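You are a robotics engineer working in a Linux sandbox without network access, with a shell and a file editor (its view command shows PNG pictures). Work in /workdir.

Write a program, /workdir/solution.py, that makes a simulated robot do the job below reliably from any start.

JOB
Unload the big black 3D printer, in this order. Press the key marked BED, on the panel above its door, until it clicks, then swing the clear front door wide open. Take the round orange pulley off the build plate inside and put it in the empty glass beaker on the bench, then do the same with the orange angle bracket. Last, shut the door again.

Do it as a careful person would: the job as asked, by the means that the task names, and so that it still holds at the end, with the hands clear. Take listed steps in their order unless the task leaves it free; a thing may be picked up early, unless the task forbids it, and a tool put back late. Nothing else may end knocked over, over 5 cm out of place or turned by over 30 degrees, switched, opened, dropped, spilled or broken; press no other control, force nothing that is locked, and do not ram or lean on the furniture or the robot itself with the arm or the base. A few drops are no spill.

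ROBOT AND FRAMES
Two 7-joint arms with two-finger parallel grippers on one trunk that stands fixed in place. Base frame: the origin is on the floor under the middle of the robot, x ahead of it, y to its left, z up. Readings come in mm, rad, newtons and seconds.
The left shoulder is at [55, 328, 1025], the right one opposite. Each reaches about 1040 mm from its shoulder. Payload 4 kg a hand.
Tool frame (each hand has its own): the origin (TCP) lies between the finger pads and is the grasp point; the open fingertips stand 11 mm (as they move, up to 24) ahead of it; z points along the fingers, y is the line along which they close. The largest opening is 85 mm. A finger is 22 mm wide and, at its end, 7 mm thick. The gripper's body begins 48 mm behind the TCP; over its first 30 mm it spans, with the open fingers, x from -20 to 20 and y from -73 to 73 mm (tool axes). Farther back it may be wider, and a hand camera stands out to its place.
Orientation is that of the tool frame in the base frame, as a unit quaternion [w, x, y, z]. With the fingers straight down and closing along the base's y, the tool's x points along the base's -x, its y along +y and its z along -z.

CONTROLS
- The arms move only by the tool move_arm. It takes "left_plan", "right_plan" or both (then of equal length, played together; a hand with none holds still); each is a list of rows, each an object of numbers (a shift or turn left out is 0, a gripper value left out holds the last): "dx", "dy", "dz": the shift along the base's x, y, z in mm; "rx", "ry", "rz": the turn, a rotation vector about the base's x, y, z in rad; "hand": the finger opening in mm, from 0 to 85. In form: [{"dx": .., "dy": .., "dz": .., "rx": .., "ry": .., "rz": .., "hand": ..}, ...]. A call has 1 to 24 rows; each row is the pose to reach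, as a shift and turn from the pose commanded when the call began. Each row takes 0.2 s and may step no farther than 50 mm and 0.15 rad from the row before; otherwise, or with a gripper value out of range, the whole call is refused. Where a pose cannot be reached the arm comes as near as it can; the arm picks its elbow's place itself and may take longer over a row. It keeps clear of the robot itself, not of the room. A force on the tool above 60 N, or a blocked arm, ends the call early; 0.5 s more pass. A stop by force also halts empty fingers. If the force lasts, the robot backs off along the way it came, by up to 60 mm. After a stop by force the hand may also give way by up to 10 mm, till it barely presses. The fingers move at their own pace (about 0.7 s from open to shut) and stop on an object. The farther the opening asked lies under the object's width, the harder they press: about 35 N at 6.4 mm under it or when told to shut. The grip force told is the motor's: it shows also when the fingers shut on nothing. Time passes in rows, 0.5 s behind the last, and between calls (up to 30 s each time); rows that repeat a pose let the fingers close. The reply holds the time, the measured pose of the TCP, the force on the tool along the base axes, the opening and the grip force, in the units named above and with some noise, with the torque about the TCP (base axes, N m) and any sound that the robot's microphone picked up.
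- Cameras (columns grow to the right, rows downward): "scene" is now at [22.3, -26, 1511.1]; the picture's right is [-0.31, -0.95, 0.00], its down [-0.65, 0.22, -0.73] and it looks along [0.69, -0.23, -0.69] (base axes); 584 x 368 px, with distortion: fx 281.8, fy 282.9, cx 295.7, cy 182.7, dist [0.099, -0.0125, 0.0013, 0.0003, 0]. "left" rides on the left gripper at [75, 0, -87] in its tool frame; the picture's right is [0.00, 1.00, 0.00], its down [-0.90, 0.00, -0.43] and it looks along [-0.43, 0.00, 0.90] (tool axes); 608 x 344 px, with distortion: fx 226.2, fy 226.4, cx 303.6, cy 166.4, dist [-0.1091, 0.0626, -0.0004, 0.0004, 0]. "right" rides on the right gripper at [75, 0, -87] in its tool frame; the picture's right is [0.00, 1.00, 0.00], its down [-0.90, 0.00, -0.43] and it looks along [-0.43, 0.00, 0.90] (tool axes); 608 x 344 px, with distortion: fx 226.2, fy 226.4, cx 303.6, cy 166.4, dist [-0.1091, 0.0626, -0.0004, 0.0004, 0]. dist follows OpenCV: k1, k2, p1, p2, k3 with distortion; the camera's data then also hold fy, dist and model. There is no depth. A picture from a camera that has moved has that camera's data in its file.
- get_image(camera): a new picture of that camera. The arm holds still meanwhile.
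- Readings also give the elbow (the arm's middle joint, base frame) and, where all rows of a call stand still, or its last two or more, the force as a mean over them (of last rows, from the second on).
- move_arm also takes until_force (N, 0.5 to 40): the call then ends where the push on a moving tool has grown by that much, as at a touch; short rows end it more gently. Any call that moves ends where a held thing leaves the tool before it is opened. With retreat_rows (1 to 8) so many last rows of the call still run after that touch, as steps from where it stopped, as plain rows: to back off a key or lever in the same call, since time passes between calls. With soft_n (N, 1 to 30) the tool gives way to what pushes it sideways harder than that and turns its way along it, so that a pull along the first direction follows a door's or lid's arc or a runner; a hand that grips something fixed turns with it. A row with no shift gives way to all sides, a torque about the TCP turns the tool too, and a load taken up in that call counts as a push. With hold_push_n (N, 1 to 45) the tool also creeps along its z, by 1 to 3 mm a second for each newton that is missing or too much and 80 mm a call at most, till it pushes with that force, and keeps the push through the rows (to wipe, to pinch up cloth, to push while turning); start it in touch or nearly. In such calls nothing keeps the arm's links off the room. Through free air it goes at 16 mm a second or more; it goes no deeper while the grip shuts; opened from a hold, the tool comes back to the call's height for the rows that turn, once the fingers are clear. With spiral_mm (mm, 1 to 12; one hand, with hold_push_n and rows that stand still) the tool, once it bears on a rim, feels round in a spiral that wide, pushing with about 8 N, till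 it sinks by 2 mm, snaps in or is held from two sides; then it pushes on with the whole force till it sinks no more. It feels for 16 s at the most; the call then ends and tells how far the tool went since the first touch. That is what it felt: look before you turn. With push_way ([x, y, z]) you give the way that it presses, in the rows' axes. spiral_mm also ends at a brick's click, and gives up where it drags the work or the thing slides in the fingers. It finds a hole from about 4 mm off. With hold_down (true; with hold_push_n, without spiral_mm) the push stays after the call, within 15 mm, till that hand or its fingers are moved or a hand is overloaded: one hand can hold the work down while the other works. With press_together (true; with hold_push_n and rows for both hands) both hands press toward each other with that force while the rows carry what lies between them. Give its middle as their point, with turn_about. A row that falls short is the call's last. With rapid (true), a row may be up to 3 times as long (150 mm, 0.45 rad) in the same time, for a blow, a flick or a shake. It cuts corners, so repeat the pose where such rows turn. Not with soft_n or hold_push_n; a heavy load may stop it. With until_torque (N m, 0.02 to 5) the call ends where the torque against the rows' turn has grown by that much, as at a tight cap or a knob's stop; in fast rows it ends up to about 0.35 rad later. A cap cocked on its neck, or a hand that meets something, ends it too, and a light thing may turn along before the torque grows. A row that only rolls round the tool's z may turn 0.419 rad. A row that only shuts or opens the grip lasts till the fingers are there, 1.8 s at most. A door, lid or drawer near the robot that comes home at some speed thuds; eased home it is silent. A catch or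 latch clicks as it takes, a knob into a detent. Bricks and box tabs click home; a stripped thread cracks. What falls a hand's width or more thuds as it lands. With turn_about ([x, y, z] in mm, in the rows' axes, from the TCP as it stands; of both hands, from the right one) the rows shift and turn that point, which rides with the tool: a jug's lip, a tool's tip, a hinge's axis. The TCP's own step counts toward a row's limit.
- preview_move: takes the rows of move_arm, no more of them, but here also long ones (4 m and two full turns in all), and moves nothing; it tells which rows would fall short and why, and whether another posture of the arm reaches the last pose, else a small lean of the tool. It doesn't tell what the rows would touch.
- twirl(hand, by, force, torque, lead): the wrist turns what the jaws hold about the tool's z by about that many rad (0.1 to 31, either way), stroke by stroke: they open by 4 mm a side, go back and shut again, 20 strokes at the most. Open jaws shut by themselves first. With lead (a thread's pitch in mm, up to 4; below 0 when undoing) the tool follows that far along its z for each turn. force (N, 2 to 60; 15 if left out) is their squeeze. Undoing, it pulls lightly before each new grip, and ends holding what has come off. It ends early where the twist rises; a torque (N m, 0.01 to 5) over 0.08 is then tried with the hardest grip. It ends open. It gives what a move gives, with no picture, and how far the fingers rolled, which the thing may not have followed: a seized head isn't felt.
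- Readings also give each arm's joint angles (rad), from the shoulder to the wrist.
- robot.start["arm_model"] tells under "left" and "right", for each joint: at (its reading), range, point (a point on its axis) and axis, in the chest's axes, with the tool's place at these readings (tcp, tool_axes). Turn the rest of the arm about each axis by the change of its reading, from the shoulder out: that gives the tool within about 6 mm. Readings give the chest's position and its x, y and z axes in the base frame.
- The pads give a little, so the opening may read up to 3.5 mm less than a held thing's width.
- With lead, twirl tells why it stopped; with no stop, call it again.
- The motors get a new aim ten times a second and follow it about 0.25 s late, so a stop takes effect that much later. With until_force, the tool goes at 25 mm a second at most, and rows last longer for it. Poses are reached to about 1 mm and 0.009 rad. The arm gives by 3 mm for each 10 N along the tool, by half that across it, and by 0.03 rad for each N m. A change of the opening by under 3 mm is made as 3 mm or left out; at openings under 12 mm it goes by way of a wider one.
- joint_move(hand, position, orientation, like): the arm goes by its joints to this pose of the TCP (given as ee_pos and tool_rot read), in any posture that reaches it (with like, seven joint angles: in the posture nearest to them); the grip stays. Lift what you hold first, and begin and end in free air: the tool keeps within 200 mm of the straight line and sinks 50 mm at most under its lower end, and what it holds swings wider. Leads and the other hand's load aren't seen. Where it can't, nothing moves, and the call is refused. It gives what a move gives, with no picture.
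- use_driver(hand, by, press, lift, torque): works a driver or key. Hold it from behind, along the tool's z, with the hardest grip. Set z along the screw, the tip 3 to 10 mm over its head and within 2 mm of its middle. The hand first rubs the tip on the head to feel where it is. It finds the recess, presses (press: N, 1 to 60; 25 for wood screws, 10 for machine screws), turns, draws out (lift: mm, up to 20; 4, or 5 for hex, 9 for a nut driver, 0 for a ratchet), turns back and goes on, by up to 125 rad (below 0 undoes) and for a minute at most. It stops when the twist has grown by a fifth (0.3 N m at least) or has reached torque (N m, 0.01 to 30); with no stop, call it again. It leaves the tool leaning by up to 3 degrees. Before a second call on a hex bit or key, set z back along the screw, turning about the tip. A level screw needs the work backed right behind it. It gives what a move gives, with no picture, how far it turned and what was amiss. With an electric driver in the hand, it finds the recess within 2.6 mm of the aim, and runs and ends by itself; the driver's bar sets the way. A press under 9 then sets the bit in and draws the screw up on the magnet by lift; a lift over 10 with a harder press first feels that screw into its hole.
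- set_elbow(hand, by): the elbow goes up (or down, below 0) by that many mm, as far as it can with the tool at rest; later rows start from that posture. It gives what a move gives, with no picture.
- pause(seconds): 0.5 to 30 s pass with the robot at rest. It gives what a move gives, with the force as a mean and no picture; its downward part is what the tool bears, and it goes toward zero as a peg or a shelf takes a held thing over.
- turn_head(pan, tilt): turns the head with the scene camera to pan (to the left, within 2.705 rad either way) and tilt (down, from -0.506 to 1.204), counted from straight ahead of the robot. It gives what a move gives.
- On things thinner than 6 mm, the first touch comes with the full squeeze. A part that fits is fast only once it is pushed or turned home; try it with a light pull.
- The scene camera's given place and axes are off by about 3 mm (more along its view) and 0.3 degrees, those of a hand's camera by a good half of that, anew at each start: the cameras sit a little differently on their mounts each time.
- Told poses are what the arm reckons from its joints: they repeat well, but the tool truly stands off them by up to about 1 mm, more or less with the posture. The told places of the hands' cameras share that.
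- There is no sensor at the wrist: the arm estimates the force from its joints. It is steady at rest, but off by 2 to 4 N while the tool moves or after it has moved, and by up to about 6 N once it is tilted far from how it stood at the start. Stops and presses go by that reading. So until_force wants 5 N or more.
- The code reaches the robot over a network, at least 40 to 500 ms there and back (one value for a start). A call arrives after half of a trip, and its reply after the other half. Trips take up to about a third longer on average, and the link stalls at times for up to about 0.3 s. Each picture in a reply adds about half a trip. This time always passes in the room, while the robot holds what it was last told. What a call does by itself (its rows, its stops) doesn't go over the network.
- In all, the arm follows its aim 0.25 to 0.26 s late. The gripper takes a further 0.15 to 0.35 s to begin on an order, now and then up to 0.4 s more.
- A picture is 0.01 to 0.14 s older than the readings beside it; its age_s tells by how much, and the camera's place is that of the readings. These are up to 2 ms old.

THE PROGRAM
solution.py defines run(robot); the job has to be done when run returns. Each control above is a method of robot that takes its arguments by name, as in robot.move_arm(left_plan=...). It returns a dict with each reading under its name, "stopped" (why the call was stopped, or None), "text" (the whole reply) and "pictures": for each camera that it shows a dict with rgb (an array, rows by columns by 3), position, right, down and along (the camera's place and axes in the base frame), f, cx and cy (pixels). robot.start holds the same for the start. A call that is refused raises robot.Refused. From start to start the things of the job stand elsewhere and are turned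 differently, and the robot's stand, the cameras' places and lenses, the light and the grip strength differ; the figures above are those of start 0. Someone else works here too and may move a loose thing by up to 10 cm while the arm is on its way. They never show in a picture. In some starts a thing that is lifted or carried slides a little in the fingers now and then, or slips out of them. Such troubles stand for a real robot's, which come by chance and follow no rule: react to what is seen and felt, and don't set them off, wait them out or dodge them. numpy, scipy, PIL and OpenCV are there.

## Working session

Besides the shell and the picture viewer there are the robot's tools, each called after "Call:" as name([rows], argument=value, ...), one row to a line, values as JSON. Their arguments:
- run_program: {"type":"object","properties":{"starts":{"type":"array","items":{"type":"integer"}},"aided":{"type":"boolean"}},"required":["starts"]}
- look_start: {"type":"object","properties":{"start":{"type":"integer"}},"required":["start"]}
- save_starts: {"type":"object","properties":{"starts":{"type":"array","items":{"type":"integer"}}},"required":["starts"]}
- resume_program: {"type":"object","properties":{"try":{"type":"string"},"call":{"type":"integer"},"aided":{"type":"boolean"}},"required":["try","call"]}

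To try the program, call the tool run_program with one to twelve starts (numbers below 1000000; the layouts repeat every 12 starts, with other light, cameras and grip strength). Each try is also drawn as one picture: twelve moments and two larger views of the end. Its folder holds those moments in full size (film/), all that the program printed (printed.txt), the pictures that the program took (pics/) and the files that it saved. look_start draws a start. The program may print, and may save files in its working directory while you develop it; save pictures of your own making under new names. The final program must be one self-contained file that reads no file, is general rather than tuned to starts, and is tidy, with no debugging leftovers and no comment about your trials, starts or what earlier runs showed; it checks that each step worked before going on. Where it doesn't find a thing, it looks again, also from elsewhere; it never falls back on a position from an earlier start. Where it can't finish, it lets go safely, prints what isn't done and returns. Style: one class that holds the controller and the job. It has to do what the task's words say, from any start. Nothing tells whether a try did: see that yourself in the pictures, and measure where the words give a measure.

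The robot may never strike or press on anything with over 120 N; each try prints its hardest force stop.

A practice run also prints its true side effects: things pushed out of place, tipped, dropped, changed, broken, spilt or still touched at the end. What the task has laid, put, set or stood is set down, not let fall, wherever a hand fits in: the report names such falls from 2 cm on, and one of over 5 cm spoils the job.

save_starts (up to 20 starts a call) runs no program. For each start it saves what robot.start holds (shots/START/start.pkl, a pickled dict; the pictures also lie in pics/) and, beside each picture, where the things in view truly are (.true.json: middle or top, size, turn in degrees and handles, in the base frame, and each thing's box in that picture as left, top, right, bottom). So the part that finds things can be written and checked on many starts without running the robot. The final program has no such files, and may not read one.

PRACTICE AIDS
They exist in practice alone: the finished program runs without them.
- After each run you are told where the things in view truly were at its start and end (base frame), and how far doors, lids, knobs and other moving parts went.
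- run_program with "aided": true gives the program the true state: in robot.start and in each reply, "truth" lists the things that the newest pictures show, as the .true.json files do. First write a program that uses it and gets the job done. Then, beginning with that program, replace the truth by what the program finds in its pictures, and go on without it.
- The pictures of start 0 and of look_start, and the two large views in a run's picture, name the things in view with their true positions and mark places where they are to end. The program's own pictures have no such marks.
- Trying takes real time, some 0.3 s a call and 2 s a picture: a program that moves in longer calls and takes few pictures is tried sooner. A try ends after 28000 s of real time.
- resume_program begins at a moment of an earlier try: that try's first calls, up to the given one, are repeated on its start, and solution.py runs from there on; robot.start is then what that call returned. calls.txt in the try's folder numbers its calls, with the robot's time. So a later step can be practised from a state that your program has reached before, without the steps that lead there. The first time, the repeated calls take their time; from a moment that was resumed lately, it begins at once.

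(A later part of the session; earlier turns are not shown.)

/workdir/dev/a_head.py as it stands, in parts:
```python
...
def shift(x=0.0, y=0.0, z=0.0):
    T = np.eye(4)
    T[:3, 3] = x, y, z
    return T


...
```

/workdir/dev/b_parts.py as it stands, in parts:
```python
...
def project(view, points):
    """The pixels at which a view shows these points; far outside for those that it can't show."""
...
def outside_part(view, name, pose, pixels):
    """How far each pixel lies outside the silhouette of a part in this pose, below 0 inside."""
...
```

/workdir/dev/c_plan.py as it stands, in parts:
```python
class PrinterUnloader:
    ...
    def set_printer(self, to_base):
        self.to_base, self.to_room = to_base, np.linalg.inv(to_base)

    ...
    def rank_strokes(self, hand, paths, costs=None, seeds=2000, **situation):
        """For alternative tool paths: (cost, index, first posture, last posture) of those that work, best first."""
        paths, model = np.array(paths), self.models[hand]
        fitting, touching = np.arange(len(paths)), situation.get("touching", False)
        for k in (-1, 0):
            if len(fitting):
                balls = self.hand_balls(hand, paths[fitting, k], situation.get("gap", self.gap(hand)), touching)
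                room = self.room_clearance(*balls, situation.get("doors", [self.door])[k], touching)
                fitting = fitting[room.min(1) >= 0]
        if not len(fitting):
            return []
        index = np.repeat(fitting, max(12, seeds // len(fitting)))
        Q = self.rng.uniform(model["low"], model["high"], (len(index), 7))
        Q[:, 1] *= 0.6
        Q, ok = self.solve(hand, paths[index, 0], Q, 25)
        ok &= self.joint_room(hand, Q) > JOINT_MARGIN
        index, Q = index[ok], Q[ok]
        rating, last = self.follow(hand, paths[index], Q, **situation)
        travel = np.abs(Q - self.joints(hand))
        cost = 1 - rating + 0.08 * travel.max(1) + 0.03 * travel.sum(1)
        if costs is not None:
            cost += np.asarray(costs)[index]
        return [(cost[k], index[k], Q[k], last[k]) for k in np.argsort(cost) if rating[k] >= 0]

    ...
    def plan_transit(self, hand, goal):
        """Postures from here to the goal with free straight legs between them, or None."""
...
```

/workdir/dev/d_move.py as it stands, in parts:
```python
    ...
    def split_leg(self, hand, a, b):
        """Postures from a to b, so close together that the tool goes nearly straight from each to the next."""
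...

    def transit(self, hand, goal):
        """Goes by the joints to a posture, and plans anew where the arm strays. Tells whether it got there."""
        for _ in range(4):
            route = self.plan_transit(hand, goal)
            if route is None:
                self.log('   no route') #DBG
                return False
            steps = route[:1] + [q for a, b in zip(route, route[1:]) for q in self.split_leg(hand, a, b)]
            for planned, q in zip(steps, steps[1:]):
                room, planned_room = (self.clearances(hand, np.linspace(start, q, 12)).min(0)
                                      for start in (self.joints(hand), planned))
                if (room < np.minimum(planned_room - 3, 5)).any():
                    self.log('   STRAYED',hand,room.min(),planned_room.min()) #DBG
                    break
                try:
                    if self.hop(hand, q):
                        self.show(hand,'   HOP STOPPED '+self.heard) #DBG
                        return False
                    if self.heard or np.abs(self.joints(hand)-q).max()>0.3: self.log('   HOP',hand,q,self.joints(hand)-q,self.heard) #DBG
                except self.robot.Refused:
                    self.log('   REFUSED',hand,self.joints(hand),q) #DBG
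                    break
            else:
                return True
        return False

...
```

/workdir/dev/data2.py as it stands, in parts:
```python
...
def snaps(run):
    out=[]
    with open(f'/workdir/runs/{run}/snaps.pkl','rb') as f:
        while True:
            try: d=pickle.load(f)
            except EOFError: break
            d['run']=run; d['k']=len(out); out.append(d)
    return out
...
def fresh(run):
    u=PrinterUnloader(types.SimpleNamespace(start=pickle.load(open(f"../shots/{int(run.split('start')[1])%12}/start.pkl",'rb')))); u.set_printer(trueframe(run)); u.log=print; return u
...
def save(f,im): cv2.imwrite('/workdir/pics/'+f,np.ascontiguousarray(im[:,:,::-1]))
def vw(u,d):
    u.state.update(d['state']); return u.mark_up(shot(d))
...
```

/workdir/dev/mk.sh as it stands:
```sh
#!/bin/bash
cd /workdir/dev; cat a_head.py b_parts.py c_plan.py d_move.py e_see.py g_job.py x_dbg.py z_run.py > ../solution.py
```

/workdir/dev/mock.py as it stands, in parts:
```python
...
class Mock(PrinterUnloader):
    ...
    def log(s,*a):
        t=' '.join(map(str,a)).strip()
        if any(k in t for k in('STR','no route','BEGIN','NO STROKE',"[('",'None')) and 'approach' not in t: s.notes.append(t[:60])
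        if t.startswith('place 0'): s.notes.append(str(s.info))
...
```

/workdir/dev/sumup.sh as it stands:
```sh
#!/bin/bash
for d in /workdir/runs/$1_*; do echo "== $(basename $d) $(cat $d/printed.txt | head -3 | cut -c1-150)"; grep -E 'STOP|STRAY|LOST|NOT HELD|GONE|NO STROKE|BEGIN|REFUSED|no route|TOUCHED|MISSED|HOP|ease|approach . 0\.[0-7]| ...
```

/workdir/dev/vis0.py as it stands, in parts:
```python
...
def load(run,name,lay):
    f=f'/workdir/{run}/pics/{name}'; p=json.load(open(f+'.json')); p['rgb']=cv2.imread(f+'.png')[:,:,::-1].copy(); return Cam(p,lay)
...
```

```bash
cd /workdir/dev && export OMP_NUM_THREADS=1 OPENBLAS_NUM_THREADS=1; python3 - <<'EOF'
def sub(f,a,b):
    s=open(f).read(); assert s.count(a)==1,(f,a,s.count(a)); open(f,'w').write(s.replace(a,b))
sub('c_plan.py','''        cost = 1 - rating + 0.08 * travel.max(1) + 0.03 * travel.sum(1)
''','''        cost = 1 - rating + (0.08 if self.load[hand] is None else 0.5) * travel.max(1) + 0.03 * travel.sum(1)
''')
sub('d_move.py','''    def transit(self, hand, goal):
        """Goes by the joints to a posture, and plans anew where the arm strays. Tells whether it got there."""
        for _ in range(4):
            route = self.plan_transit(hand, goal)
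            if route is None:
                self.log('   no route') #DBG
                return False
            steps = route[:1] + [q for a, b in zip(route, route[1:]) for q in self.split_leg(hand, a, b)]
''','''    def plan_steps(self, hand, goal):
        """The postures to go through on the way to a goal, or None. With a load, the shortest of several ways."""
        ways = []
        for _ in range(1 if self.load[hand] is None else 4):
            route = self.plan_transit(hand, goal)
            if route is None:
                break
            ways.append(route[:1] + [q for a, b in zip(route, route[1:]) for q in self.split_leg(hand, a, b)])
        return min(ways, key=lambda way: len(way) + 4 * np.abs(np.diff(way, axis=0)).max(1).sum(), default=None)

    def transit(self, hand, goal):
        """Goes by the joints to a posture, and plans anew where the arm strays. Tells whether it got there."""
        for _ in range(4):
            steps = self.plan_steps(hand, goal)
            if steps is None:
                self.log('   no route') #DBG
                return False
''')
EOF
sed -i "s/NOT HELD|GONE/NOT HELD|SET BACK|GONE/" sumup.sh; ./mk.sh; python3 mock.py 11:2 | cut -c1-250
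```

```text
== 11:2 91 hops 59 s sw>55: 2 max 56 56 [(right,40),(left,110.0)]|left|((70,0),0,7,8.8)|left|((50,30),-170,46,3.8)|[(left,40),(left,0.0)]
```

Call:
run_program(starts=[132,133,134,135,136,137,138,139,140,141,142,143])

```text
start 132: the program ran to its end; ended at 420 s after 226 calls; force stops 0; side effects: none; picture: runs/045_start132/film.png
truly, at the start (base frame, mm): printer bed key middle [529.0, -367.0, 1213.0], slid to -0.0 (shut 0.0, open 2.0); printer door middle [535.0, -395.0, 1013.0], turned to 0.0 degrees (shut 0.0, open 115.0); printed pulley middle [670.0, -350.0, 924.0], turned -90.0 degrees; lab beaker middle [633.0, -57.0, 857.0], turned 9.0 degrees; printed bracket middle [670.0, -440.0, 931.0], turned -90.0 degrees; printer heat key middle [529.0, -344.0, 1213.0], slid to -0.0 (shut 0.0, open 2.0); printer model key middle [529.0, -321.0, 1213.0], slid to -0.0 (shut 0.0, open 2.0); lamp pouch middle [556.0, 448.0, 823.0], turned -48.0 degrees; fan pouch middle [620.0, 329.0, 836.0], turned -60.0 degrees; dial pouch middle [620.0, 310.0, 822.0], turned -52.0 degrees; beeper pouch middle [616.0, 403.0, 822.0], turned -30.0 degrees; build plate middle [719.0, -394.0, 918.0], turned -90.0 degrees; light sensor pouch middle [599.0, 530.0, 822.0], turned -119.0 degrees; push switch pouch middle [662.0, 448.0, 824.0], turned -34.0 degrees; display hand middle [663.0, 82.0, 983.0], turned -90.0 degrees
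truly, at the end (base frame, mm): printer bed key middle [529.0, -367.0, 1213.0], slid to -0.0 (shut 0.0, open 2.0); printer door middle [535.0, -395.0, 1013.0], turned to 0.0 degrees (shut 0.0, open 115.0); lab beaker middle [633.0, -57.0, 857.0], turned 9.0 degrees; printed bracket middle [633.0, -58.0, 851.0], turned -144.0 degrees
truly, parts that move: printer bed key slides from 0 (shut) to 2 (open) mm: -0 at the start, -0 to 1.7 on the way, -0 at the end; printer door turns from 0 (shut) to 115 (open) degrees: 0 at the start, 0 to 110.2 on the way, 0 at the end; printer heat key slides from 0 (shut) to 2 (open) mm: -0 at the start, -0 to -0 on the way, -0 at the end; printer model key slides from 0 (shut) to 2 (open) mm: -0 at the start, -0 to -0 on the way, -0 at the end; printer lid turns from 0 (shut) to 100 (open) degrees: -0 at the start, -0 to -0 on the way, -0 at the end; printer gantry slides from -80 (shut) to 120 (open) mm: 120 at the start, 120 to 120 on the way, 120 at the end; printer start key slides from 0 (shut) to 2 (open) mm: -0 at the start, -0 to -0 on the way, -0 at the end; printer stop key slides from 0 (shut) to 2 (open) mm: -0 at the start, -0 to -0 on the way, -0 at the end

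start 133: the program ran to its end; ended at 467 s after 237 calls; force stops 0; side effects: none; picture: runs/045_start133/film.png
truly, at the start (base frame, mm): printer bed key middle [729.0, -17.0, 1213.0], slid to -0.0 (shut 0.0, open 2.0); printer door middle [735.0, -45.0, 1013.0], turned to 0.0 degrees (shut 0.0, open 115.0); printed pulley middle [870.0, 0.0, 924.0], turned -90.0 degrees; lab beaker middle [845.0, 284.0, 857.0], turned -85.0 degrees; printed bracket middle [870.0, -90.0, 931.0], turned -90.0 degrees; laminated sign middle [747.0, -560.0, 1144.0], turned -90.0 degrees; printer stop key middle [729.0, -79.0, 1213.0], slid to -0.0 (shut 0.0, open 2.0)
truly, at the end (base frame, mm): printer bed key middle [729.0, -17.0, 1213.0], slid to -0.0 (shut 0.0, open 2.0); printer door middle [735.0, -45.0, 1013.0], turned to -0.0 degrees (shut 0.0, open 115.0); lab beaker middle [845.0, 284.0, 857.0], turned -85.0 degrees; printed bracket middle [846.0, 282.0, 875.0], turned -146.0 degrees
truly, parts that move: printer bed key slides from 0 (shut) to 2 (open) mm: -0 at the start, -0 to 1.7 on the way, -0 at the end; printer door turns from 0 (shut) to 115 (open) degrees: 0 at the start, 0 to 110.5 on the way, -0 at the end; printer stop key slides from 0 (shut) to 2 (open) mm: -0 at the start, -0 to -0 on the way, -0 at the end; printer model key slides from 0 (shut) to 2 (open) mm: -0 at the start, -0 to -0 on the way, -0 at the end; printer heat key slides from 0 (shut) to 2 (open) mm: -0 at the start, -0 to -0 on the way, -0 at the end; printer start key slides from 0 (shut) to 2 (open) mm: -0 at the start, -0 to -0 on the way, -0 at the end; printer lid turns from 0 (shut) to 100 (open) degrees: -0 at the start, -0 to -0 on the way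, -0 at the end; printer gantry slides from -80 (shut) to 120 (open) mm: 120 at the start, 120 to 120 on the way, 120 at the end

start 134: the program ran to its end; ended at 485 s after 219 calls; force stops 0; side effects: none; picture: runs/045_start134/film.png
truly, at the start (base frame, mm): printer bed key middle [679.0, -67.0, 1213.0], slid to -0.0 (shut 0.0, open 2.0); printer door middle [685.0, -95.0, 1013.0], turned to 0.0 degrees (shut 0.0, open 115.0); printed pulley middle [820.0, -50.0, 924.0], turned -90.0 degrees; lab beaker middle [779.0, 232.0, 857.0], turned -92.0 degrees; printed bracket middle [820.0, -140.0, 931.0], turned -90.0 degrees; printer stop key middle [679.0, -129.0, 1213.0], slid to -0.0 (shut 0.0, open 2.0); printer start key middle [679.0, -105.0, 1213.0], slid to -0.0 (shut 0.0, open 2.0); laminated sign middle [697.0, -610.0, 1144.0], turned -90.0 degrees; printer heat key middle [679.0, -44.0, 1213.0], slid to -0.0 (shut 0.0, open 2.0); printer model key middle [679.0, -21.0, 1213.0], slid to -0.0 (shut 0.0, open 2.0)
truly, at the end (base frame, mm): printer bed key middle [679.0, -67.0, 1213.0], slid to -0.0 (shut 0.0, open 2.0); printer door middle [685.0, -95.0, 1013.0], turned to -0.0 degrees (shut 0.0, open 115.0); lab beaker middle [779.0, 232.0, 857.0], turned -92.0 degrees; printed bracket middle [780.0, 229.0, 851.0], turned -170.0 degrees
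truly, parts that move: printer bed key slides from 0 (shut) to 2 (open) mm: -0 at the start, -0 to 1.6 on the way, -0 at the end; printer door turns from 0 (shut) to 115 (open) degrees: 0 at the start, 0 to 110.2 on the way, -0 at the end; printer stop key slides from 0 (shut) to 2 (open) mm: -0 at the start, -0 to -0 on the way, -0 at the end; printer start key slides from 0 (shut) to 2 (open) mm: -0 at the start, -0 to -0 on the way, -0 at the end; printer heat key slides from 0 (shut) to 2 (open) mm: -0 at the start, -0 to -0 on the way, -0 at the end; printer model key slides from 0 (shut) to 2 (open) mm: -0 at the start, -0 to -0 on the way, -0 at the end; printer lid turns from 0 (shut) to 100 (open) degrees: -0 at the start, -0 to -0 on the way, -0 at the end; printer gantry slides from -80 (shut) to 120 (open) mm: 120 at the start, 120 to 120 on the way, 120 at the end

start 135: the program ran to its end; ended at 453 s after 243 calls; force stops 0; side effects: none; picture: runs/045_start135/film.png
truly, at the start (base frame, mm): printer bed key middle [629.0, -17.0, 1213.0], slid to -0.0 (shut 0.0, open 2.0); printer door middle [635.0, -45.0, 1013.0], turned to 0.0 degrees (shut 0.0, open 115.0); printed pulley middle [770.0, 0.0, 924.0], turned -90.0 degrees; lab beaker middle [752.0, 300.0, 857.0], turned -171.0 degrees; printed bracket middle [770.0, -90.0, 931.0], turned -90.0 degrees; laminated sign middle [647.0, -560.0, 1144.0], turned -90.0 degrees; printer stop key middle [629.0, -79.0, 1213.0], slid to -0.0 (shut 0.0, open 2.0); printer start key middle [629.0, -55.0, 1213.0], slid to -0.0 (shut 0.0, open 2.0); card linkage middle [673.0, -529.0, 1271.0], turned -90.0 degrees; printer model key middle [629.0, 29.0, 1213.0], slid to -0.0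 (shut 0.0, open 2.0); printer heat key middle [629.0, 6.0, 1213.0], slid to -0.0 (shut 0.0, open 2.0); display hand lead middle [670.0, 340.0, 805.0]
truly, at the end (base frame, mm): printer bed key middle [629.0, -17.0, 1213.0], slid to -0.0 (shut 0.0, open 2.0); printer door middle [635.0, -45.0, 1013.0], turned to -0.0 degrees (shut 0.0, open 115.0); lab beaker middle [752.0, 300.0, 857.0], turned -171.0 degrees; printed bracket middle [752.0, 299.0, 851.0], turned -142.0 degrees
truly, parts that move: printer bed key slides from 0 (shut) to 2 (open) mm: -0 at the start, -0 to 1.6 on the way, -0 at the end; printer door turns from 0 (shut) to 115 (open) degrees: 0 at the start, 0 to 109.9 on the way, -0 at the end; printer stop key slides from 0 (shut) to 2 (open) mm: -0 at the start, -0 to -0 on the way, -0 at the end; printer start key slides from 0 (shut) to 2 (open) mm: -0 at the start, -0 to -0 on the way, -0 at the end; printer model key slides from 0 (shut) to 2 (open) mm: -0 at the start, -0 to -0 on the way, -0 at the end; printer heat key slides from 0 (shut) to 2 (open) mm: -0 at the start, -0 to -0 on the way, -0 at the end; printer lid turns from 0 (shut) to 100 (open) degrees: -0 at the start, -0 to -0 on the way, -0 at the end; printer gantry slides from -80 (shut) to 120 (open) mm: 120 at the start, 120 to 120 on the way, 120 at the end

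start 136: the program ran to its end; ended at 496 s after 256 calls; force stops 0; side effects: none; picture: runs/045_start136/film.png
truly, at the start (base frame, mm): printer bed key middle [629.0, -17.0, 1213.0], slid to -0.0 (shut 0.0, open 2.0); printer door middle [635.0, -45.0, 1013.0], turned to 0.0 degrees (shut 0.0, open 115.0); printed pulley middle [770.0, 0.0, 924.0], turned -90.0 degrees; lab beaker middle [736.0, 292.0, 857.0], turned -89.0 degrees; printed bracket middle [770.0, -90.0, 931.0], turned -90.0 degrees; laminated sign middle [647.0, -560.0, 1144.0], turned -90.0 degrees; printer stop key middle [629.0, -79.0, 1213.0], slid to -0.0 (shut 0.0, open 2.0); printer start key middle [629.0, -55.0, 1213.0], slid to -0.0 (shut 0.0, open 2.0); card linkage middle [673.0, -529.0, 1271.0], turned -90.0 degrees; printer model key middle [629.0, 29.0, 1213.0], slid to -0.0 (shut 0.0, open 2.0); printer heat key middle [629.0, 6.0, 1213.0], slid to -0.0 (shut 0.0, open 2.0); display hand lead middle [670.0, 340.0, 805.0]
truly, at the end (base frame, mm): printer bed key middle [629.0, -17.0, 1213.0], slid to -0.0 (shut 0.0, open 2.0); printer door middle [635.0, -45.0, 1013.0], turned to 0.0 degrees (shut 0.0, open 115.0); lab beaker middle [736.0, 292.0, 857.0], turned -89.0 degrees; printed bracket middle [737.0, 290.0, 875.0], turned -138.0 degrees
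truly, parts that move: printer bed key slides from 0 (shut) to 2 (open) mm: -0 at the start, -0 to 1.5 on the way, -0 at the end; printer door turns from 0 (shut) to 115 (open) degrees: 0 at the start, 0 to 110.3 on the way, 0 at the end; printer stop key slides from 0 (shut) to 2 (open) mm: -0 at the start, -0 to -0 on the way, -0 at the end; printer start key slides from 0 (shut) to 2 (open) mm: -0 at the start, -0 to -0 on the way, -0 at the end; printer model key slides from 0 (shut) to 2 (open) mm: -0 at the start, -0 to -0 on the way, -0 at the end; printer heat key slides from 0 (shut) to 2 (open) mm: -0 at the start, -0 to -0 on the way, -0 at the end; printer lid turns from 0 (shut) to 100 (open) degrees: -0 at the start, -0 to -0 on the way, -0 at the end; printer gantry slides from -80 (shut) to 120 (open) mm: 120 at the start, 120 to 120 on the way, 120 at the end

start 137: the program ran to its end; ended at 559 s after 274 calls; force stops 0; side effects: none; picture: runs/045_start137/film.png
truly, at the start (base frame, mm): printer bed key middle [679.0, -67.0, 1213.0], slid to -0.0 (shut 0.0, open 2.0); printer door middle [685.0, -95.0, 1013.0], turned to 0.0 degrees (shut 0.0, open 115.0); printed pulley middle [820.0, -50.0, 924.0], turned -90.0 degrees; lab beaker middle [800.0, 247.0, 857.0], turned -173.0 degrees; printed bracket middle [820.0, -140.0, 931.0], turned -90.0 degrees; printer stop key middle [679.0, -129.0, 1213.0], slid to -0.0 (shut 0.0, open 2.0); printer start key middle [679.0, -105.0, 1213.0], slid to -0.0 (shut 0.0, open 2.0); laminated sign middle [697.0, -610.0, 1144.0], turned -90.0 degrees; printer heat key middle [679.0, -44.0, 1213.0], slid to -0.0 (shut 0.0, open 2.0); printer model key middle [679.0, -21.0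, 1213.0], slid to -0.0 (shut 0.0, open 2.0)
truly, at the end (base frame, mm): printer bed key middle [679.0, -67.0, 1213.0], slid to -0.0 (shut 0.0, open 2.0); printer door middle [685.0, -95.0, 1013.0], turned to -0.0 degrees (shut 0.0, open 115.0); lab beaker middle [800.0, 247.0, 857.0], turned -173.0 degrees; printed bracket middle [797.0, 250.0, 851.0], turned -171.0 degrees
truly, parts that move: printer bed key slides from 0 (shut) to 2 (open) mm: -0 at the start, -0 to 1.7 on the way, -0 at the end; printer door turns from 0 (shut) to 115 (open) degrees: 0 at the start, 0 to 110.2 on the way, -0 at the end; printer stop key slides from 0 (shut) to 2 (open) mm: -0 at the start, -0 to -0 on the way, -0 at the end; printer start key slides from 0 (shut) to 2 (open) mm: -0 at the start, -0 to -0 on the way, -0 at the end; printer heat key slides from 0 (shut) to 2 (open) mm: -0 at the start, -0 to -0 on the way, -0 at the end; printer model key slides from 0 (shut) to 2 (open) mm: -0 at the start, -0 to -0 on the way, -0 at the end; printer lid turns from 0 (shut) to 100 (open) degrees: -0 at the start, -0 to -0 on the way, -0 at the end; printer gantry slides from -80 (shut) to 120 (open) mm: 120 at the start, 120 to 120 on the way, 120 at the end

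start 138: the program ran to its end; ended at 558 s after 268 calls; force stops 0; side effects: none; picture: runs/045_start138/film.png
truly, at the start (base frame, mm): printer bed key middle [633.0, 44.0, 1213.0], slid to -0.0 (shut 0.0, open 2.0); printer door middle [658.0, 28.0, 1013.0], turned to 0.0 degrees (shut 0.0, open 115.0); printed pulley middle [721.0, 156.0, 924.0], turned -45.0 degrees; lab beaker middle [497.0, 333.0, 857.0], turned 34.0 degrees; printed bracket middle [785.0, 92.0, 931.0], turned -45.0 degrees; display hand middle [411.0, 456.0, 983.0], turned -45.0 degrees; display hand lead middle [410.0, 326.0, 805.0]; printer model key middle [601.0, 76.0, 1213.0], slid to -0.0 (shut 0.0, open 2.0); tied lead hank middle [544.0, 453.0, 824.0], turned 15.0 degrees; printer heat key middle [617.0, 60.0, 1213.0], slid to -0.0 (shut 0.0, open 2.0); light string reel middle [332.0, 576.0, 831.0], turned -45.0 degrees; dial pouch middle [219.0, 586.0, 822.0], turned -7.0 degrees; fan pouch middle [206.0, 600.0, 836.0], turned -15.0 degrees; printer start key middle [660.0, 17.0, 1213.0], slid to -0.0 (shut 0.0, open 2.0); tied lead hank middle [553.0, 588.0, 824.0], turned -45.0 degrees
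truly, at the end (base frame, mm): printer bed key middle [633.0, 44.0, 1213.0], slid to -0.0 (shut 0.0, open 2.0); printer door middle [658.0, 28.0, 1013.0], turned to -0.0 degrees (shut 0.0, open 115.0); lab beaker middle [497.0, 333.0, 857.0], turned 34.0 degrees; printed bracket middle [499.0, 332.0, 851.0], turned -116.0 degrees; lamp pouch middle [76.0, 639.0, 823.0], turned -3.0 degrees; beeper pouch middle [151.0, 650.0, 822.0], turned 15.0 degrees; light sensor pouch middle [49.0, 728.0, 822.0], turned -74.0 degrees; push switch pouch middle [152.0, 714.0, 824.0], turned 11.0 degrees; fan pouch middle [206.0, 600.0, 836.0], turned -15.0 degrees; motor pack box middle [170.0, 872.0, 880.0], turned -6.0 degrees; dial pouch middle [219.0, 586.0, 822.0], turned -7.0 degrees; timer pouch middle [268.0, 713.0, 836.0], turned -3.0 degrees; servo pouch middle [261.0, 727.0, 822.0], turned -15.0 degrees; tilt sensor pouch middle [166.0, 831.0, 822.0], turned 3.0 degrees; light string reel middle [332.0, 576.0, 831.0], turned -45.0 degrees; small speaker middle [359.0, 821.0, 843.0], turned -39.0 degrees
truly, parts that move: printer bed key slides from 0 (shut) to 2 (open) mm: -0 at the start, -0 to 1.4 on the way, -0 at the end; printer door turns from 0 (shut) to 115 (open) degrees: 0 at the start, 0 to 110.5 on the way, -0 at the end; printer model key slides from 0 (shut) to 2 (open) mm: -0 at the start, -0 to -0 on the way, -0 at the end; printer heat key slides from 0 (shut) to 2 (open) mm: -0 at the start, -0 to -0 on the way, -0 at the end; printer start key slides from 0 (shut) to 2 (open) mm: -0 at the start, -0 to -0 on the way, -0 at the end; printer stop key slides from 0 (shut) to 2 (open) mm: -0 at the start, -0 to -0 on the way, -0 at the end; printer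 lid turns from 0 (shut) to 100 (open) degrees: -0 at the start, -0 to -0 on the way, -0 at the end; printer gantry slides from -80 (shut) to 120 (open) mm: 120 at the start, 120 to 120 on the way, 120 at the end

start 139: the program ran to its end; ended at 492 s after 249 calls; force stops 0; side effects: none; picture: runs/045_start139/film.png
truly, at the start (base frame, mm): printer bed key middle [579.0, -67.0, 1213.0], slid to -0.0 (shut 0.0, open 2.0); printer door middle [585.0, -95.0, 1013.0], turned to 0.0 degrees (shut 0.0, open 115.0); printed pulley middle [720.0, -50.0, 924.0], turned -90.0 degrees; lab beaker middle [674.0, 233.0, 857.0], turned 82.0 degrees; printed bracket middle [720.0, -140.0, 931.0], turned -90.0 degrees; printer stop key middle [579.0, -129.0, 1213.0], slid to -0.0 (shut 0.0, open 2.0); printer start key middle [579.0, -105.0, 1213.0], slid to -0.0 (shut 0.0, open 2.0); laminated sign middle [597.0, -610.0, 1144.0], turned -90.0 degrees; printer heat key middle [579.0, -44.0, 1213.0], slid to -0.0 (shut 0.0, open 2.0); card linkage middle [623.0, -579.0, 1271.0], turned -90.0 degrees; printer model key middle [579.0, -21.0, 1213.0], slid to -0.0 (shut 0.0, open 2.0); display hand middle [713.0, 382.0, 983.0], turned -90.0 degrees; display hand lead middle [620.0, 290.0, 805.0]; front linkage arm middle [621.0, -667.0, 1269.0], turned to -0.0 degrees (shut -90.0, open 90.0)
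truly, at the end (base frame, mm): printer bed key middle [579.0, -67.0, 1213.0], slid to -0.0 (shut 0.0, open 2.0); printer door middle [585.0, -95.0, 1013.0], turned to -0.0 degrees (shut 0.0, open 115.0); lab beaker middle [673.0, 232.0, 857.0], turned 82.0 degrees; printed bracket middle [673.0, 236.0, 851.0], turned 173.0 degrees
truly, parts that move: printer bed key slides from 0 (shut) to 2 (open) mm: -0 at the start, -0 to 1.6 on the way, -0 at the end; printer door turns from 0 (shut) to 115 (open) degrees: 0 at the start, 0 to 110 on the way, -0 at the end; printer stop key slides from 0 (shut) to 2 (open) mm: -0 at the start, -0 to -0 on the way, -0 at the end; printer start key slides from 0 (shut) to 2 (open) mm: -0 at the start, -0 to -0 on the way, -0 at the end; printer heat key slides from 0 (shut) to 2 (open) mm: -0 at the start, -0 to -0 on the way, -0 at the end; printer model key slides from 0 (shut) to 2 (open) mm: -0 at the start, -0 to -0 on the way, -0 at the end; front linkage arm turns from -90 (shut) to 90 (open) degrees: -0 at the start, -0 to -0 on the way, -0 at the end; rear linkage arm turns from -90 (shut) to 90 (open) degrees: 0 at the start, 0 to 0 on the way, 0 at the end

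start 140: the program ran to its end; ended at 509 s after 262 calls; force stops 0; side effects: none; picture: runs/045_start140/film.png
truly, at the start (base frame, mm): printer bed key middle [629.0, -17.0, 1213.0], slid to -0.0 (shut 0.0, open 2.0); printer door middle [635.0, -45.0, 1013.0], turned to 0.0 degrees (shut 0.0, open 115.0); printed pulley middle [770.0, 0.0, 924.0], turned -90.0 degrees; lab beaker middle [725.0, 287.0, 857.0], turned 172.0 degrees; printed bracket middle [770.0, -90.0, 931.0], turned -90.0 degrees; laminated sign middle [647.0, -560.0, 1144.0], turned -90.0 degrees; printer stop key middle [629.0, -79.0, 1213.0], slid to -0.0 (shut 0.0, open 2.0); printer start key middle [629.0, -55.0, 1213.0], slid to -0.0 (shut 0.0, open 2.0); card linkage middle [673.0, -529.0, 1271.0], turned -90.0 degrees; printer model key middle [629.0, 29.0, 1213.0], slid to -0.0 (shut 0.0, open 2.0); printer heat key middle [629.0, 6.0, 1213.0], slid to -0.0 (shut 0.0, open 2.0); display hand lead middle [670.0, 340.0, 805.0]
truly, at the end (base frame, mm): printer bed key middle [629.0, -17.0, 1213.0], slid to -0.0 (shut 0.0, open 2.0); printer door middle [635.0, -45.0, 1013.0], turned to -0.0 degrees (shut 0.0, open 115.0); lab beaker middle [725.0, 287.0, 857.0], turned 172.0 degrees; printed bracket middle [725.0, 287.0, 851.0], turned 174.0 degrees
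truly, parts that move: printer bed key slides from 0 (shut) to 2 (open) mm: -0 at the start, -0 to 2 on the way, -0 at the end; printer door turns from 0 (shut) to 115 (open) degrees: 0 at the start, 0 to 110.2 on the way, -0 at the end; printer stop key slides from 0 (shut) to 2 (open) mm: -0 at the start, -0 to -0 on the way, -0 at the end; printer start key slides from 0 (shut) to 2 (open) mm: -0 at the start, -0 to -0 on the way, -0 at the end; printer model key slides from 0 (shut) to 2 (open) mm: -0 at the start, -0 to -0 on the way, -0 at the end; printer heat key slides from 0 (shut) to 2 (open) mm: -0 at the start, -0 to -0 on the way, -0 at the end; printer lid turns from 0 (shut) to 100 (open) degrees: -0 at the start, -0 to -0 on the way, -0 at the end; printer gantry slides from -80 (shut) to 120 (open) mm: 120 at the start, 120 to 120 on the way, 120 at the end

start 141: the program ran to its end; ended at 428 s after 227 calls; force stops 0; side effects: none; picture: runs/045_start141/film.png
truly, at the start (base frame, mm): printer bed key middle [598.0, 150.0, 1213.0], slid to -0.0 (shut 0.0, open 2.0); printer door middle [623.0, 134.0, 1013.0], turned to 0.0 degrees (shut 0.0, open 115.0); printed pulley middle [686.0, 262.0, 924.0], turned -45.0 degrees; lab beaker middle [465.0, 457.0, 857.0], turned -39.0 degrees; printed bracket middle [750.0, 198.0, 931.0], turned -45.0 degrees; printer model key middle [566.0, 182.0, 1213.0], slid to -0.0 (shut 0.0, open 2.0); printer heat key middle [582.0, 166.0, 1213.0], slid to -0.0 (shut 0.0, open 2.0); display hand middle [375.0, 562.0, 983.0], turned -45.0 degrees; display hand lead middle [375.0, 432.0, 805.0]; printer start key middle [625.0, 123.0, 1213.0], slid to -0.0 (shut 0.0, open 2.0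); printer stop key middle [642.0, 106.0, 1213.0], slid to -0.0 (shut 0.0, open 2.0); tied lead hank middle [509.0, 559.0, 824.0], turned 15.0 degrees; build plate middle [751.0, 265.0, 918.0], turned -45.0 degrees
truly, at the end (base frame, mm): printer bed key middle [598.0, 150.0, 1213.0], slid to -0.0 (shut 0.0, open 2.0); printer door middle [623.0, 134.0, 1013.0], turned to -0.0 degrees (shut 0.0, open 115.0); printed pulley middle [467.0, 459.0, 824.0], turned -31.0 degrees; lab beaker middle [465.0, 457.0, 857.0], turned -39.0 degrees; printed bracket middle [464.0, 455.0, 851.0], turned -69.0 degrees; lamp pouch middle [41.0, 745.0, 823.0], turned -3.0 degrees
truly, parts that move: printer bed key slides from 0 (shut) to 2 (open) mm: -0 at the start, -0 to 1.5 on the way, -0 at the end; printer door turns from 0 (shut) to 115 (open) degrees: 0 at the start, 0 to 110.3 on the way, -0 at the end; printer model key slides from 0 (shut) to 2 (open) mm: -0 at the start, -0 to -0 on the way, -0 at the end; printer heat key slides from 0 (shut) to 2 (open) mm: -0 at the start, -0 to -0 on the way, -0 at the end; printer start key slides from 0 (shut) to 2 (open) mm: -0 at the start, -0 to -0 on the way, -0 at the end; printer stop key slides from 0 (shut) to 2 (open) mm: -0 at the start, -0 to -0 on the way, -0 at the end; printer lid turns from 0 (shut) to 100 (open) degrees: -0 at the start, -0 to -0 on the way, -0 at the end; printer gantry slides from -80 (shut) to 120 (open) mm: 120 at the start, 120 to 120 on the way, 120 at the end

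start 142: the program ran to its end; ended at 518 s after 310 calls; force stops 0; side effects: none; picture: runs/045_start142/film.png
truly, at the start (base frame, mm): printer bed key middle [598.0, 79.0, 1213.0], slid to -0.0 (shut 0.0, open 2.0); printer door middle [623.0, 64.0, 1013.0], turned to 0.0 degrees (shut 0.0, open 115.0); printed pulley middle [686.0, 191.0, 924.0], turned -45.0 degrees; lab beaker middle [463.0, 375.0, 857.0], turned 81.0 degrees; printed bracket middle [750.0, 127.0, 931.0], turned -45.0 degrees; display hand middle [375.0, 492.0, 983.0], turned -45.0 degrees; printer model key middle [566.0, 112.0, 1213.0], slid to -0.0 (shut 0.0, open 2.0); display hand lead middle [375.0, 361.0, 805.0]; display hand light button middle [422.0, 453.0, 827.0], slid to -0.0 (shut 0.0, open 2.0); printer heat key middle [582.0, 95.0, 1213.0], slid to -0.0 (shut 0.0, open 2.0); tied lead hank middle [509.0, 488.0, 824.0], turned 15.0 degrees; printer start key middle [625.0, 52.0, 1213.0], slid to -0.0 (shut 0.0, open 2.0); printer stop key middle [642.0, 35.0, 1213.0], slid to -0.0 (shut 0.0, open 2.0); light string reel middle [297.0, 611.0, 831.0], turned -45.0 degrees; tied lead hank middle [518.0, 624.0, 824.0], turned -45.0 degrees
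truly, at the end (base frame, mm): printer bed key middle [598.0, 79.0, 1213.0], slid to -0.0 (shut 0.0, open 2.0); printer door middle [317.0, 112.0, 1013.0], turned to 110.6 degrees (shut 0.0, open 115.0); printed bracket middle [750.0, 127.0, 931.0], turned -45.0 degrees; build plate middle [751.0, 194.0, 918.0], turned -45.0 degrees; printer start key middle [625.0, 52.0, 1213.0], slid to -0.0 (shut 0.0, open 2.0); printer stop key middle [642.0, 35.0, 1213.0], slid to -0.0 (shut 0.0, open 2.0); printer heat key middle [582.0, 95.0, 1213.0], slid to -0.0 (shut 0.0, open 2.0); printer model key middle [566.0, 112.0, 1213.0], slid to -0.0 (shut 0.0, open 2.0); three-d printer middle [811.0, 249.0, 1060.0], turned -45.0 degrees; bed carriage middle [814.0, 254.0, 897.0], slid to -0.0 (shut 0.0, open 267.0); printer gantry middle [846.0, 291.0, 1241.0], slid to 120.0 (shut -80.0, open 120.0); print head middle [932.0, 205.0, 1233.0], slid to 120.0 (shut -120.0, open 120.0); printer lid middle [827.0, 272.0, 1308.0], turned to -0.0 degrees (shut 0.0, open 100.0)
truly, parts that move: printer bed key slides from 0 (shut) to 2 (open) mm: -0 at the start, -0 to 1.6 on the way, -0 at the end; printer door turns from 0 (shut) to 115 (open) degrees: 0 at the start, 0 to 110.6 on the way, 110.6 at the end; printer model key slides from 0 (shut) to 2 (open) mm: -0 at the start, -0 to -0 on the way, -0 at the end; display hand light button slides from 0 (shut) to 2 (open) mm: -0 at the start, -0 to -0 on the way, -0 at the end; printer heat key slides from 0 (shut) to 2 (open) mm: -0 at the start, -0 to -0 on the way, -0 at the end; printer start key slides from 0 (shut) to 2 (open) mm: -0 at the start, -0 to -0 on the way, -0 at the end; printer stop key slides from 0 (shut) to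 2 (open) mm: -0 at the start, -0 to -0 on the way, -0 at the end; printer lid turns from 0 (shut) to 100 (open) degrees: -0 at the start, -0 to -0 on the way, -0 at the end
Stopped, since the bracket keeps getting away. Not done: put the bracket in the beaker, shut the door, draw the arms back.

start 143: the program ran to its end; ended at 433 s after 220 calls; force stops 0; side effects: none; picture: runs/045_start143/film.png
truly, at the start (base frame, mm): printer bed key middle [527.0, 150.0, 1213.0], slid to -0.0 (shut 0.0, open 2.0); printer door middle [552.0, 134.0, 1013.0], turned to 0.0 degrees (shut 0.0, open 115.0); printed pulley middle [615.0, 262.0, 924.0], turned -45.0 degrees; lab beaker middle [400.0, 445.0, 857.0], turned 62.0 degrees; printed bracket middle [679.0, 198.0, 931.0], turned -45.0 degrees; display hand middle [305.0, 562.0, 983.0], turned -45.0 degrees; printer model key middle [495.0, 182.0, 1213.0], slid to -0.0 (shut 0.0, open 2.0); printer heat key middle [511.0, 166.0, 1213.0], slid to -0.0 (shut 0.0, open 2.0); display hand lead middle [304.0, 432.0, 805.0]; tied lead hank middle [438.0, 559.0, 824.0], turned 15.0 degrees; printer start key middle [554.0, 123.0, 1213.0], slid to -0.0 (shut 0.0, open 2.0); light string reel middle [226.0, 682.0, 831.0], turned -45.0 degrees; printer stop key middle [571.0, 106.0, 1213.0], slid to -0.0 (shut 0.0, open 2.0); tied lead hank middle [447.0, 694.0, 824.0], turned -45.0 degrees; build plate middle [681.0, 265.0, 918.0], turned -45.0 degrees; three-d printer middle [741.0, 319.0, 1060.0], turned -45.0 degrees
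truly, at the end (base frame, mm): printer bed key middle [527.0, 150.0, 1213.0], slid to -0.0 (shut 0.0, open 2.0); printer door middle [552.0, 134.0, 1013.0], turned to 0.0 degrees (shut 0.0, open 115.0); printed pulley middle [402.0, 439.0, 824.0], turned -39.0 degrees; lab beaker middle [400.0, 446.0, 857.0], turned 62.0 degrees; printed bracket middle [401.0, 448.0, 851.0], turned -62.0 degrees; fan pouch middle [100.0, 706.0, 836.0], turned -15.0 degrees; dial pouch middle [113.0, 693.0, 822.0], turned -7.0 degrees; display hand middle [305.0, 562.0, 983.0], turned -45.0 degrees; beeper pouch middle [45.0, 756.0, 822.0], turned 15.0 degrees; light string reel middle [226.0, 682.0, 831.0], turned -45.0 degrees; lamp pouch middle [-30.0, 745.0, 823.0], turned -3.0 degrees; timer pouch middle [162.0, 819.0, 836.0], turned -3.0 degrees; push switch pouch middle [46.0, 820.0, 824.0], turned 11.0 degrees; light sensor pouch middle [-57.0, 834.0, 822.0], turned -74.0 degrees; motor pack box middle [63.0, 978.0, 880.0], turned -6.0 degrees; tilt sensor pouch middle [60.0, 937.0, 822.0], turned 3.0 degrees
truly, parts that move: printer bed key slides from 0 (shut) to 2 (open) mm: -0 at the start, -0 to 1.7 on the way, -0 at the end; printer door turns from 0 (shut) to 115 (open) degrees: 0 at the start, 0 to 110.3 on the way, 0 at the end; printer model key slides from 0 (shut) to 2 (open) mm: -0 at the start, -0 to -0 on the way, -0 at the end; printer heat key slides from 0 (shut) to 2 (open) mm: -0 at the start, -0 to -0 on the way, -0 at the end; printer start key slides from 0 (shut) to 2 (open) mm: -0 at the start, -0 to -0 on the way, -0 at the end; printer stop key slides from 0 (shut) to 2 (open) mm: -0 at the start, -0 to -0 on the way, -0 at the end; printer gantry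 slides from -80 (shut) to 120 (open) mm: 120 at the start, 120 to 120 on the way, 120 at the end; printer lid turns from 0 (shut) to 100 (open) degrees: -0 at the start, -0 to -0 on the way, -0 at the end
```

```bash
cd /workdir/dev; ./sumup.sh 045 6; echo; sed -n '/gained/,$p' ../runs/045_start142/log.txt | grep -v carrier | sed 's/  */ /g' | cut -c1-190 | head -50
```

```text
== 045_start132 
6 432 274 355 
== 045_start133 
9 628 837 626 
== 045_start134 
558 1528 642 575 
== 045_start135 
[241.3] rim [-0.08 0.51] 0.78 0.48 
11 1115 479 461 
== 045_start136 
[241.3] HOP left [ 0.83 0.48 0.12 1.77 -2.59 -0.01 1.97] [-0. 0. -0.01 0. 0.32 0. -0.32] 
0 808 340 199 
== 045_start137 
[325.6] approach 1 0.17 [-21.65 5.27] -9.7 None 
79 1363 765 687 
== 045_start138 
[494.2] ease 40.0 -6.333171018230203
68 375 160 413 
== 045_start139 
0 1162 509 403 
== 045_start140 
83 1393 650 515 
== 045_start141 
[236.3] rim [-0.59 -1.08] 0.0 0.0 
11 1210 114 333 
== 045_start142 Stopped, since the bracket keeps getting away. Not done: put the bracket in the beaker, shut the door, draw the arms back.
[112.8] ease 40.0 -6.568972727041869
[310.5] approach 2 0.54 [-1.21 -0.68] 3.1 None 
[342.2] approach 1 0.75 [-3.74 -0.42] 1.5 None 
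[344.4] approach 2 0.47 [ 0.52 -0.47] 0.3 None 
[375.3] approach 1 0.75 [-1.67 -0.55] 1.4 None 
[377.6] approach 2 0.47 [-1.22 -0.06] -0.2 None 
0 1332 
== 045_start143 
[100.0] HOP left [-0.68 0.03 -0.67 1.04 0.38 1.51 -2.31] [ 0.35 -0.01 0.37 0.01 -0.01 -0. 0. ] 
[254.3] in hand 0.71 [-12.59 -0.01 3.54] [ 1. -27.3 -2.2] 43.2 
1096 1085 167 452 

[267.1] gained 0 
[269.1] gained 1332 
[284.6] parts [0.8, 0.8] {'pulley': None, 'bracket': None}
[294.3] parts [0.8, np.float64(0.9189239895478134)] {'pulley': None, 'bracket': (array([ 139.63, -234.11, 914. ]), array([ 1. , -0.03, 0. ]), array([0., 0., 1.]))}
[305.9] approach 0 0.89 [0.97 0.72] 0.3 None 
[308.1] approach 1 0.82 [-1.01 -0.07] -0.6 None 
[310.5] approach 2 0.54 [-1.21 -0.68] 3.1 None 
[318.5] parts [0.8, 0.8] {'pulley': None, 'bracket': None}
[329.3] parts [0.8, np.float64(0.9126302099140677)] {'pulley': None, 'bracket': (array([ 139.53, -234.06, 914. ]), array([ 1. , -0.03, 0. ]), array([0., 0., 1.]))}
[339.9] approach 0 0.88 [0.96 0.53] 1.3 None 
[342.2] approach 1 0.75 [-3.74 -0.42] 1.5 None 
[344.4] approach 2 0.47 [ 0.52 -0.47] 0.3 None 
[352.5] parts [0.8, 0.8] {'pulley': None, 'bracket': None}
[362.4] parts [0.8, np.float64(0.8956638655462186)] {'pulley': None, 'bracket': (array([ 139.47, -234.59, 914. ]), array([ 1. , -0.03, 0. ]), array([0., 0., 1.]))}
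[373.1] approach 0 0.86 [1. 0.84] 1.6 None 
[375.3] approach 1 0.75 [-1.67 -0.55] 1.4 None 
[377.6] approach 2 0.47 [-1.22 -0.06] -0.2 None 
[385.8] parts [0.8, 0.8] {'pulley': None, 'bracket': None}
[395.2] parts [0.8, np.float64(0.9197607122065186)] {'pulley': None, 'bracket': (array([ 139.62, -234.11, 914. ]), array([ 1., -0., 0.]), array([0., 0., 1.]))}
[404.8] approach 0 0.82 [ 1.22 -1.66] -1.0 None 
[407.2] approach 1 0.69 [-1.7 1.74] 0.7 None 
[409.5] approach 2 0.57 [-1.44 -0.5 ] 3.0 None 
[419.8] parts [0.8, 0.8] {'pulley': None, 'bracket': None}
[429.4] parts [0.8, np.float64(0.9153611206819423)] {'pulley': None, 'bracket': (array([ 139.55, -234.6 , 914. ]), array([ 1. , -0.02, 0. ]), array([0., 0., 1.]))}
[438.9] approach 0 0.91 [0.88 0.04] -0.0 None 
[441.1] approach 1 0.64 [-2.68 -0.19] 2.0 None 
[443.4] approach 2 0.53 [-0.15 0.55] 0.5 None 
[451.4] parts [0.8, 0.8] {'pulley': None, 'bracket': None}
[463.8] parts [0.8, np.float64(0.9318139448173005)] {'pulley': None, 'bracket': (array([ 139.9 , -233.94, 914. ]), array([ 1. , -0.04, 0. ]), array([0., 0., 1.]))}
[472.9] approach 0 0.88 [ 0.87 -0.04] 0.3 None 
[475.2] approach 1 0.78 [-1.61 0.3 ] 2.3 None 
[477.5] approach 2 0.48 [-1.77 -0.52] 1.8 None 
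[485.2] parts [0.8, 0.8] {'pulley': None, 'bracket': None}
[494.9] parts [0.8, np.float64(0.9172788605697151)] {'pulley': None, 'bracket': (array([ 139.75, -234.03, 914. ]), array([ 1. , -0.04, 0. ]), array([0., 0., 1.]))}
[506.1] approach 0 0.93 [0.9 0.1] 1.1 None 
[508.3] approach 1 0.75 [-0.47 0.49] -0.5 None 
[510.7] approach 2 0.47 [-2.29 -0.41] 2.4 None 
```

```bash
cd /workdir/dev && cat > t55.py <<'EOF'
__name__='x'; exec(open('/workdir/dev/data2.py').read())
run='045_start142'; S=snaps(run); u=fresh(run)
sel=[d for d in S if 280<d['state']['time']<311]
rows=[]
for d in [sel[1],sel[3]]+sel[-3:]:
    u.set_printer(d['to_base']); u.mounts=d['mounts']; v=vw(u,d)
    p=project(v,(139,-233,930)).astype(int); x0=int(np.clip(p[0]-80,0,448)); y0=int(np.clip(p[1]-70,0,204))
    raw=(255*v['rgb']).astype('uint8')[y0:y0+140,x0:x0+160]
    m=(v['orange'][...,None]*np.array([255,160,0])+v['hidden'][...,None]*np.array([0,0,120])).astype('uint8')[y0:y0+140,x0:x0+160]
    rows.append(np.vstack([raw,m])); print(d['k'],d['state']['time'])
save('p142.png',cv2.resize(np.hstack(rows),None,fx=1.8,fy=1.8,interpolation=0))
EOF
python3 t55.py
```

```text
22 284.6
24 294.3
25 305.9
26 308.1
27 310.5
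```

View /workdir/pics/p142.png

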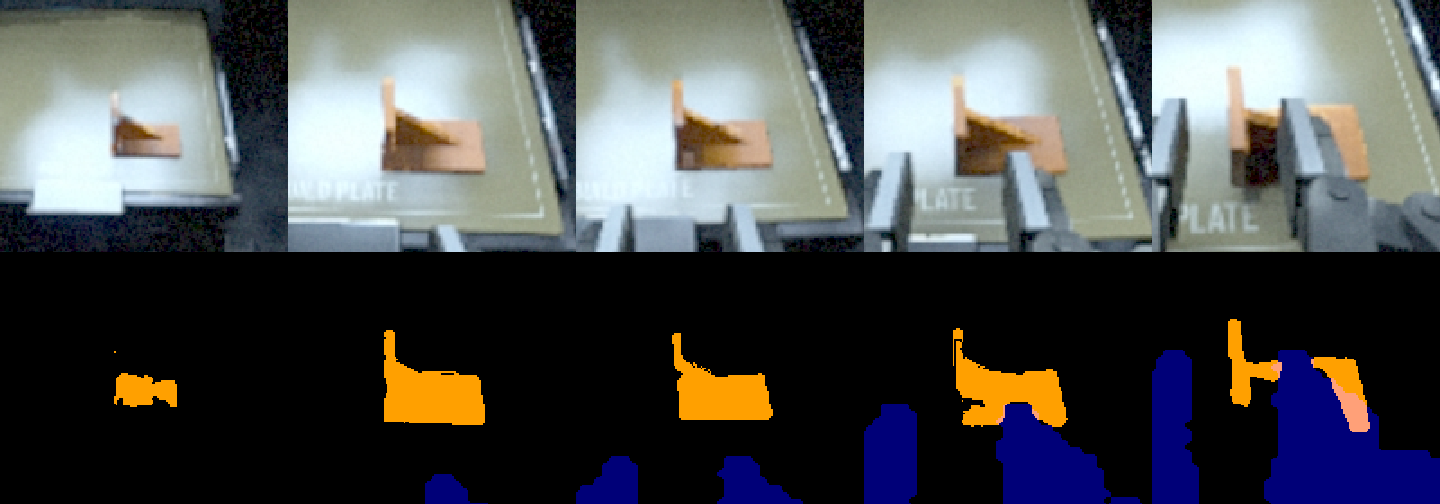

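```bash
cd /workdir/dev && export OMP_NUM_THREADS=1 OPENBLAS_NUM_THREADS=1; cat > t56.py <<'EOF'
__name__='x'; exec(open('/workdir/dev/data2.py').read())
run='045_start142'; S=snaps(run); u=fresh(run)
for k in (22,26,27):
    d=S[k]; u.set_printer(d['to_base']); u.mounts=d['mounts']; v=vw(u,d)
    H,W=v['orange'].shape; uu,vv=np.meshgrid(np.arange(W),np.arange(H)); D=outside_part(v,'bracket',shift(139,-233,914),np.c_[uu.ravel(),vv.ravel()]).reshape(H,W)
    rgb = cv2.GaussianBlur(v["rgb"] ** 2, (0, 0), 0.6)
    greys = rgb[(rgb.min(2) > 0.65 * rgb.max(2)) & (rgb.max(2) > 0.08) & (rgb.max(2) < 0.9)]
    cast = np.median(np.vstack([greys / greys[:, :1], np.ones(3)]), 0)
    r,g,b=np.moveaxis(rgb/cast,2,0); ex=r-g; red=ex/(r+0.03)
    print(k,'cast',cast,'least',0.6*np.percentile(red[(red>.35)&(ex>.06)],75))
    for n,m in(('in miss dark',(D<-1)&~v['orange']&~v['hidden']&(r<0.3)),('in miss bright',(D<-1)&~v['orange']&~v['hidden']&(r>=0.3)),('in hit',(D<-1)&v['orange']),('around',(D>2)&(D<8)&~v['hidden'])):
        if m.any(): print('  ',n,m.sum(),'r',np.percentile(r[m],[10,50,90]),'ex',np.percentile(ex[m],[10,50,90]).round(3),'redness',np.percentile(red[m],[10,50,90]),'r-b',np.percentile((r-b)[m],[10,50,90]))
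EOF
python3 t56.py; ls ../runs/*/snaps.pkl | cut -d/ -f3 | cut -c1-3 | uniq -c | tr '\n' ' '
```

```text
22 cast [1.   1.17 1.2 ] least 0.3215563838667312
   in miss dark 82 r [0.16 0.24 0.29] ex [0.03 0.06 0.09] redness [0.13 0.23 0.31] r-b [0.02 0.05 0.11]
   in miss bright 135 r [0.37 0.55 0.72] ex [0.04 0.14 0.22] redness [0.11 0.28 0.31] r-b [0.02 0.17 0.29]
   in hit 490 r [0.17 0.31 0.68] ex [0.1  0.15 0.25] redness [0.33 0.39 0.55] r-b [0.13 0.2  0.35]
   around 1101 r [0.47 0.65 0.82] ex [-0.03 -0.02  0.01] redness [-0.04 -0.02  0.02] r-b [-0.09 -0.04  0.03]
26 cast [1.   1.15 1.07] least 0.29654667583192335
   in miss dark 161 r [0.06 0.09 0.21] ex [-0.    0.03  0.05] redness [-0.03  0.32  0.41] r-b [-0.03  0.04  0.07]
   in miss bright 125 r [0.37 0.6  0.73] ex [0.08 0.14 0.19] redness [0.14 0.24 0.29] r-b [0.04 0.14 0.23]
   in hit 1501 r [0.11 0.48 0.65] ex [0.07 0.19 0.25] redness [0.33 0.41 0.53] r-b [0.09 0.25 0.37]
   around 1428 r [0.34 0.56 0.79] ex [-0.03 -0.02  0.02] redness [-0.04 -0.03  0.05] r-b [-0.18 -0.1   0.07]
27 cast [1.   1.12 0.9 ] least 0.24594246297716593
   in miss dark 677 r [0.01 0.03 0.09] ex [0.   0.01 0.03] redness [0.04 0.21 0.43] r-b [-0.    0.01  0.04]
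   in miss bright 67 r [0.39 0.61 0.85] ex [0.07 0.1  0.17] redness [0.11 0.19 0.25] r-b [-0.03  0.05  0.14]
   in hit 1095 r [0.32 0.64 0.82] ex [0.13 0.24 0.29] redness [0.28 0.38 0.42] r-b [0.15 0.31 0.4 ]
   around 1477 r [0.25 0.5  0.88] ex [-0.06 -0.01  0.01] redness [-0.07 -0.02  0.03] r-b [-0.29 -0.15  0.02]
      9 015       6 016       2 018       3 019       1 020       9 021       7 022      12 023       4 044      12 045 
```

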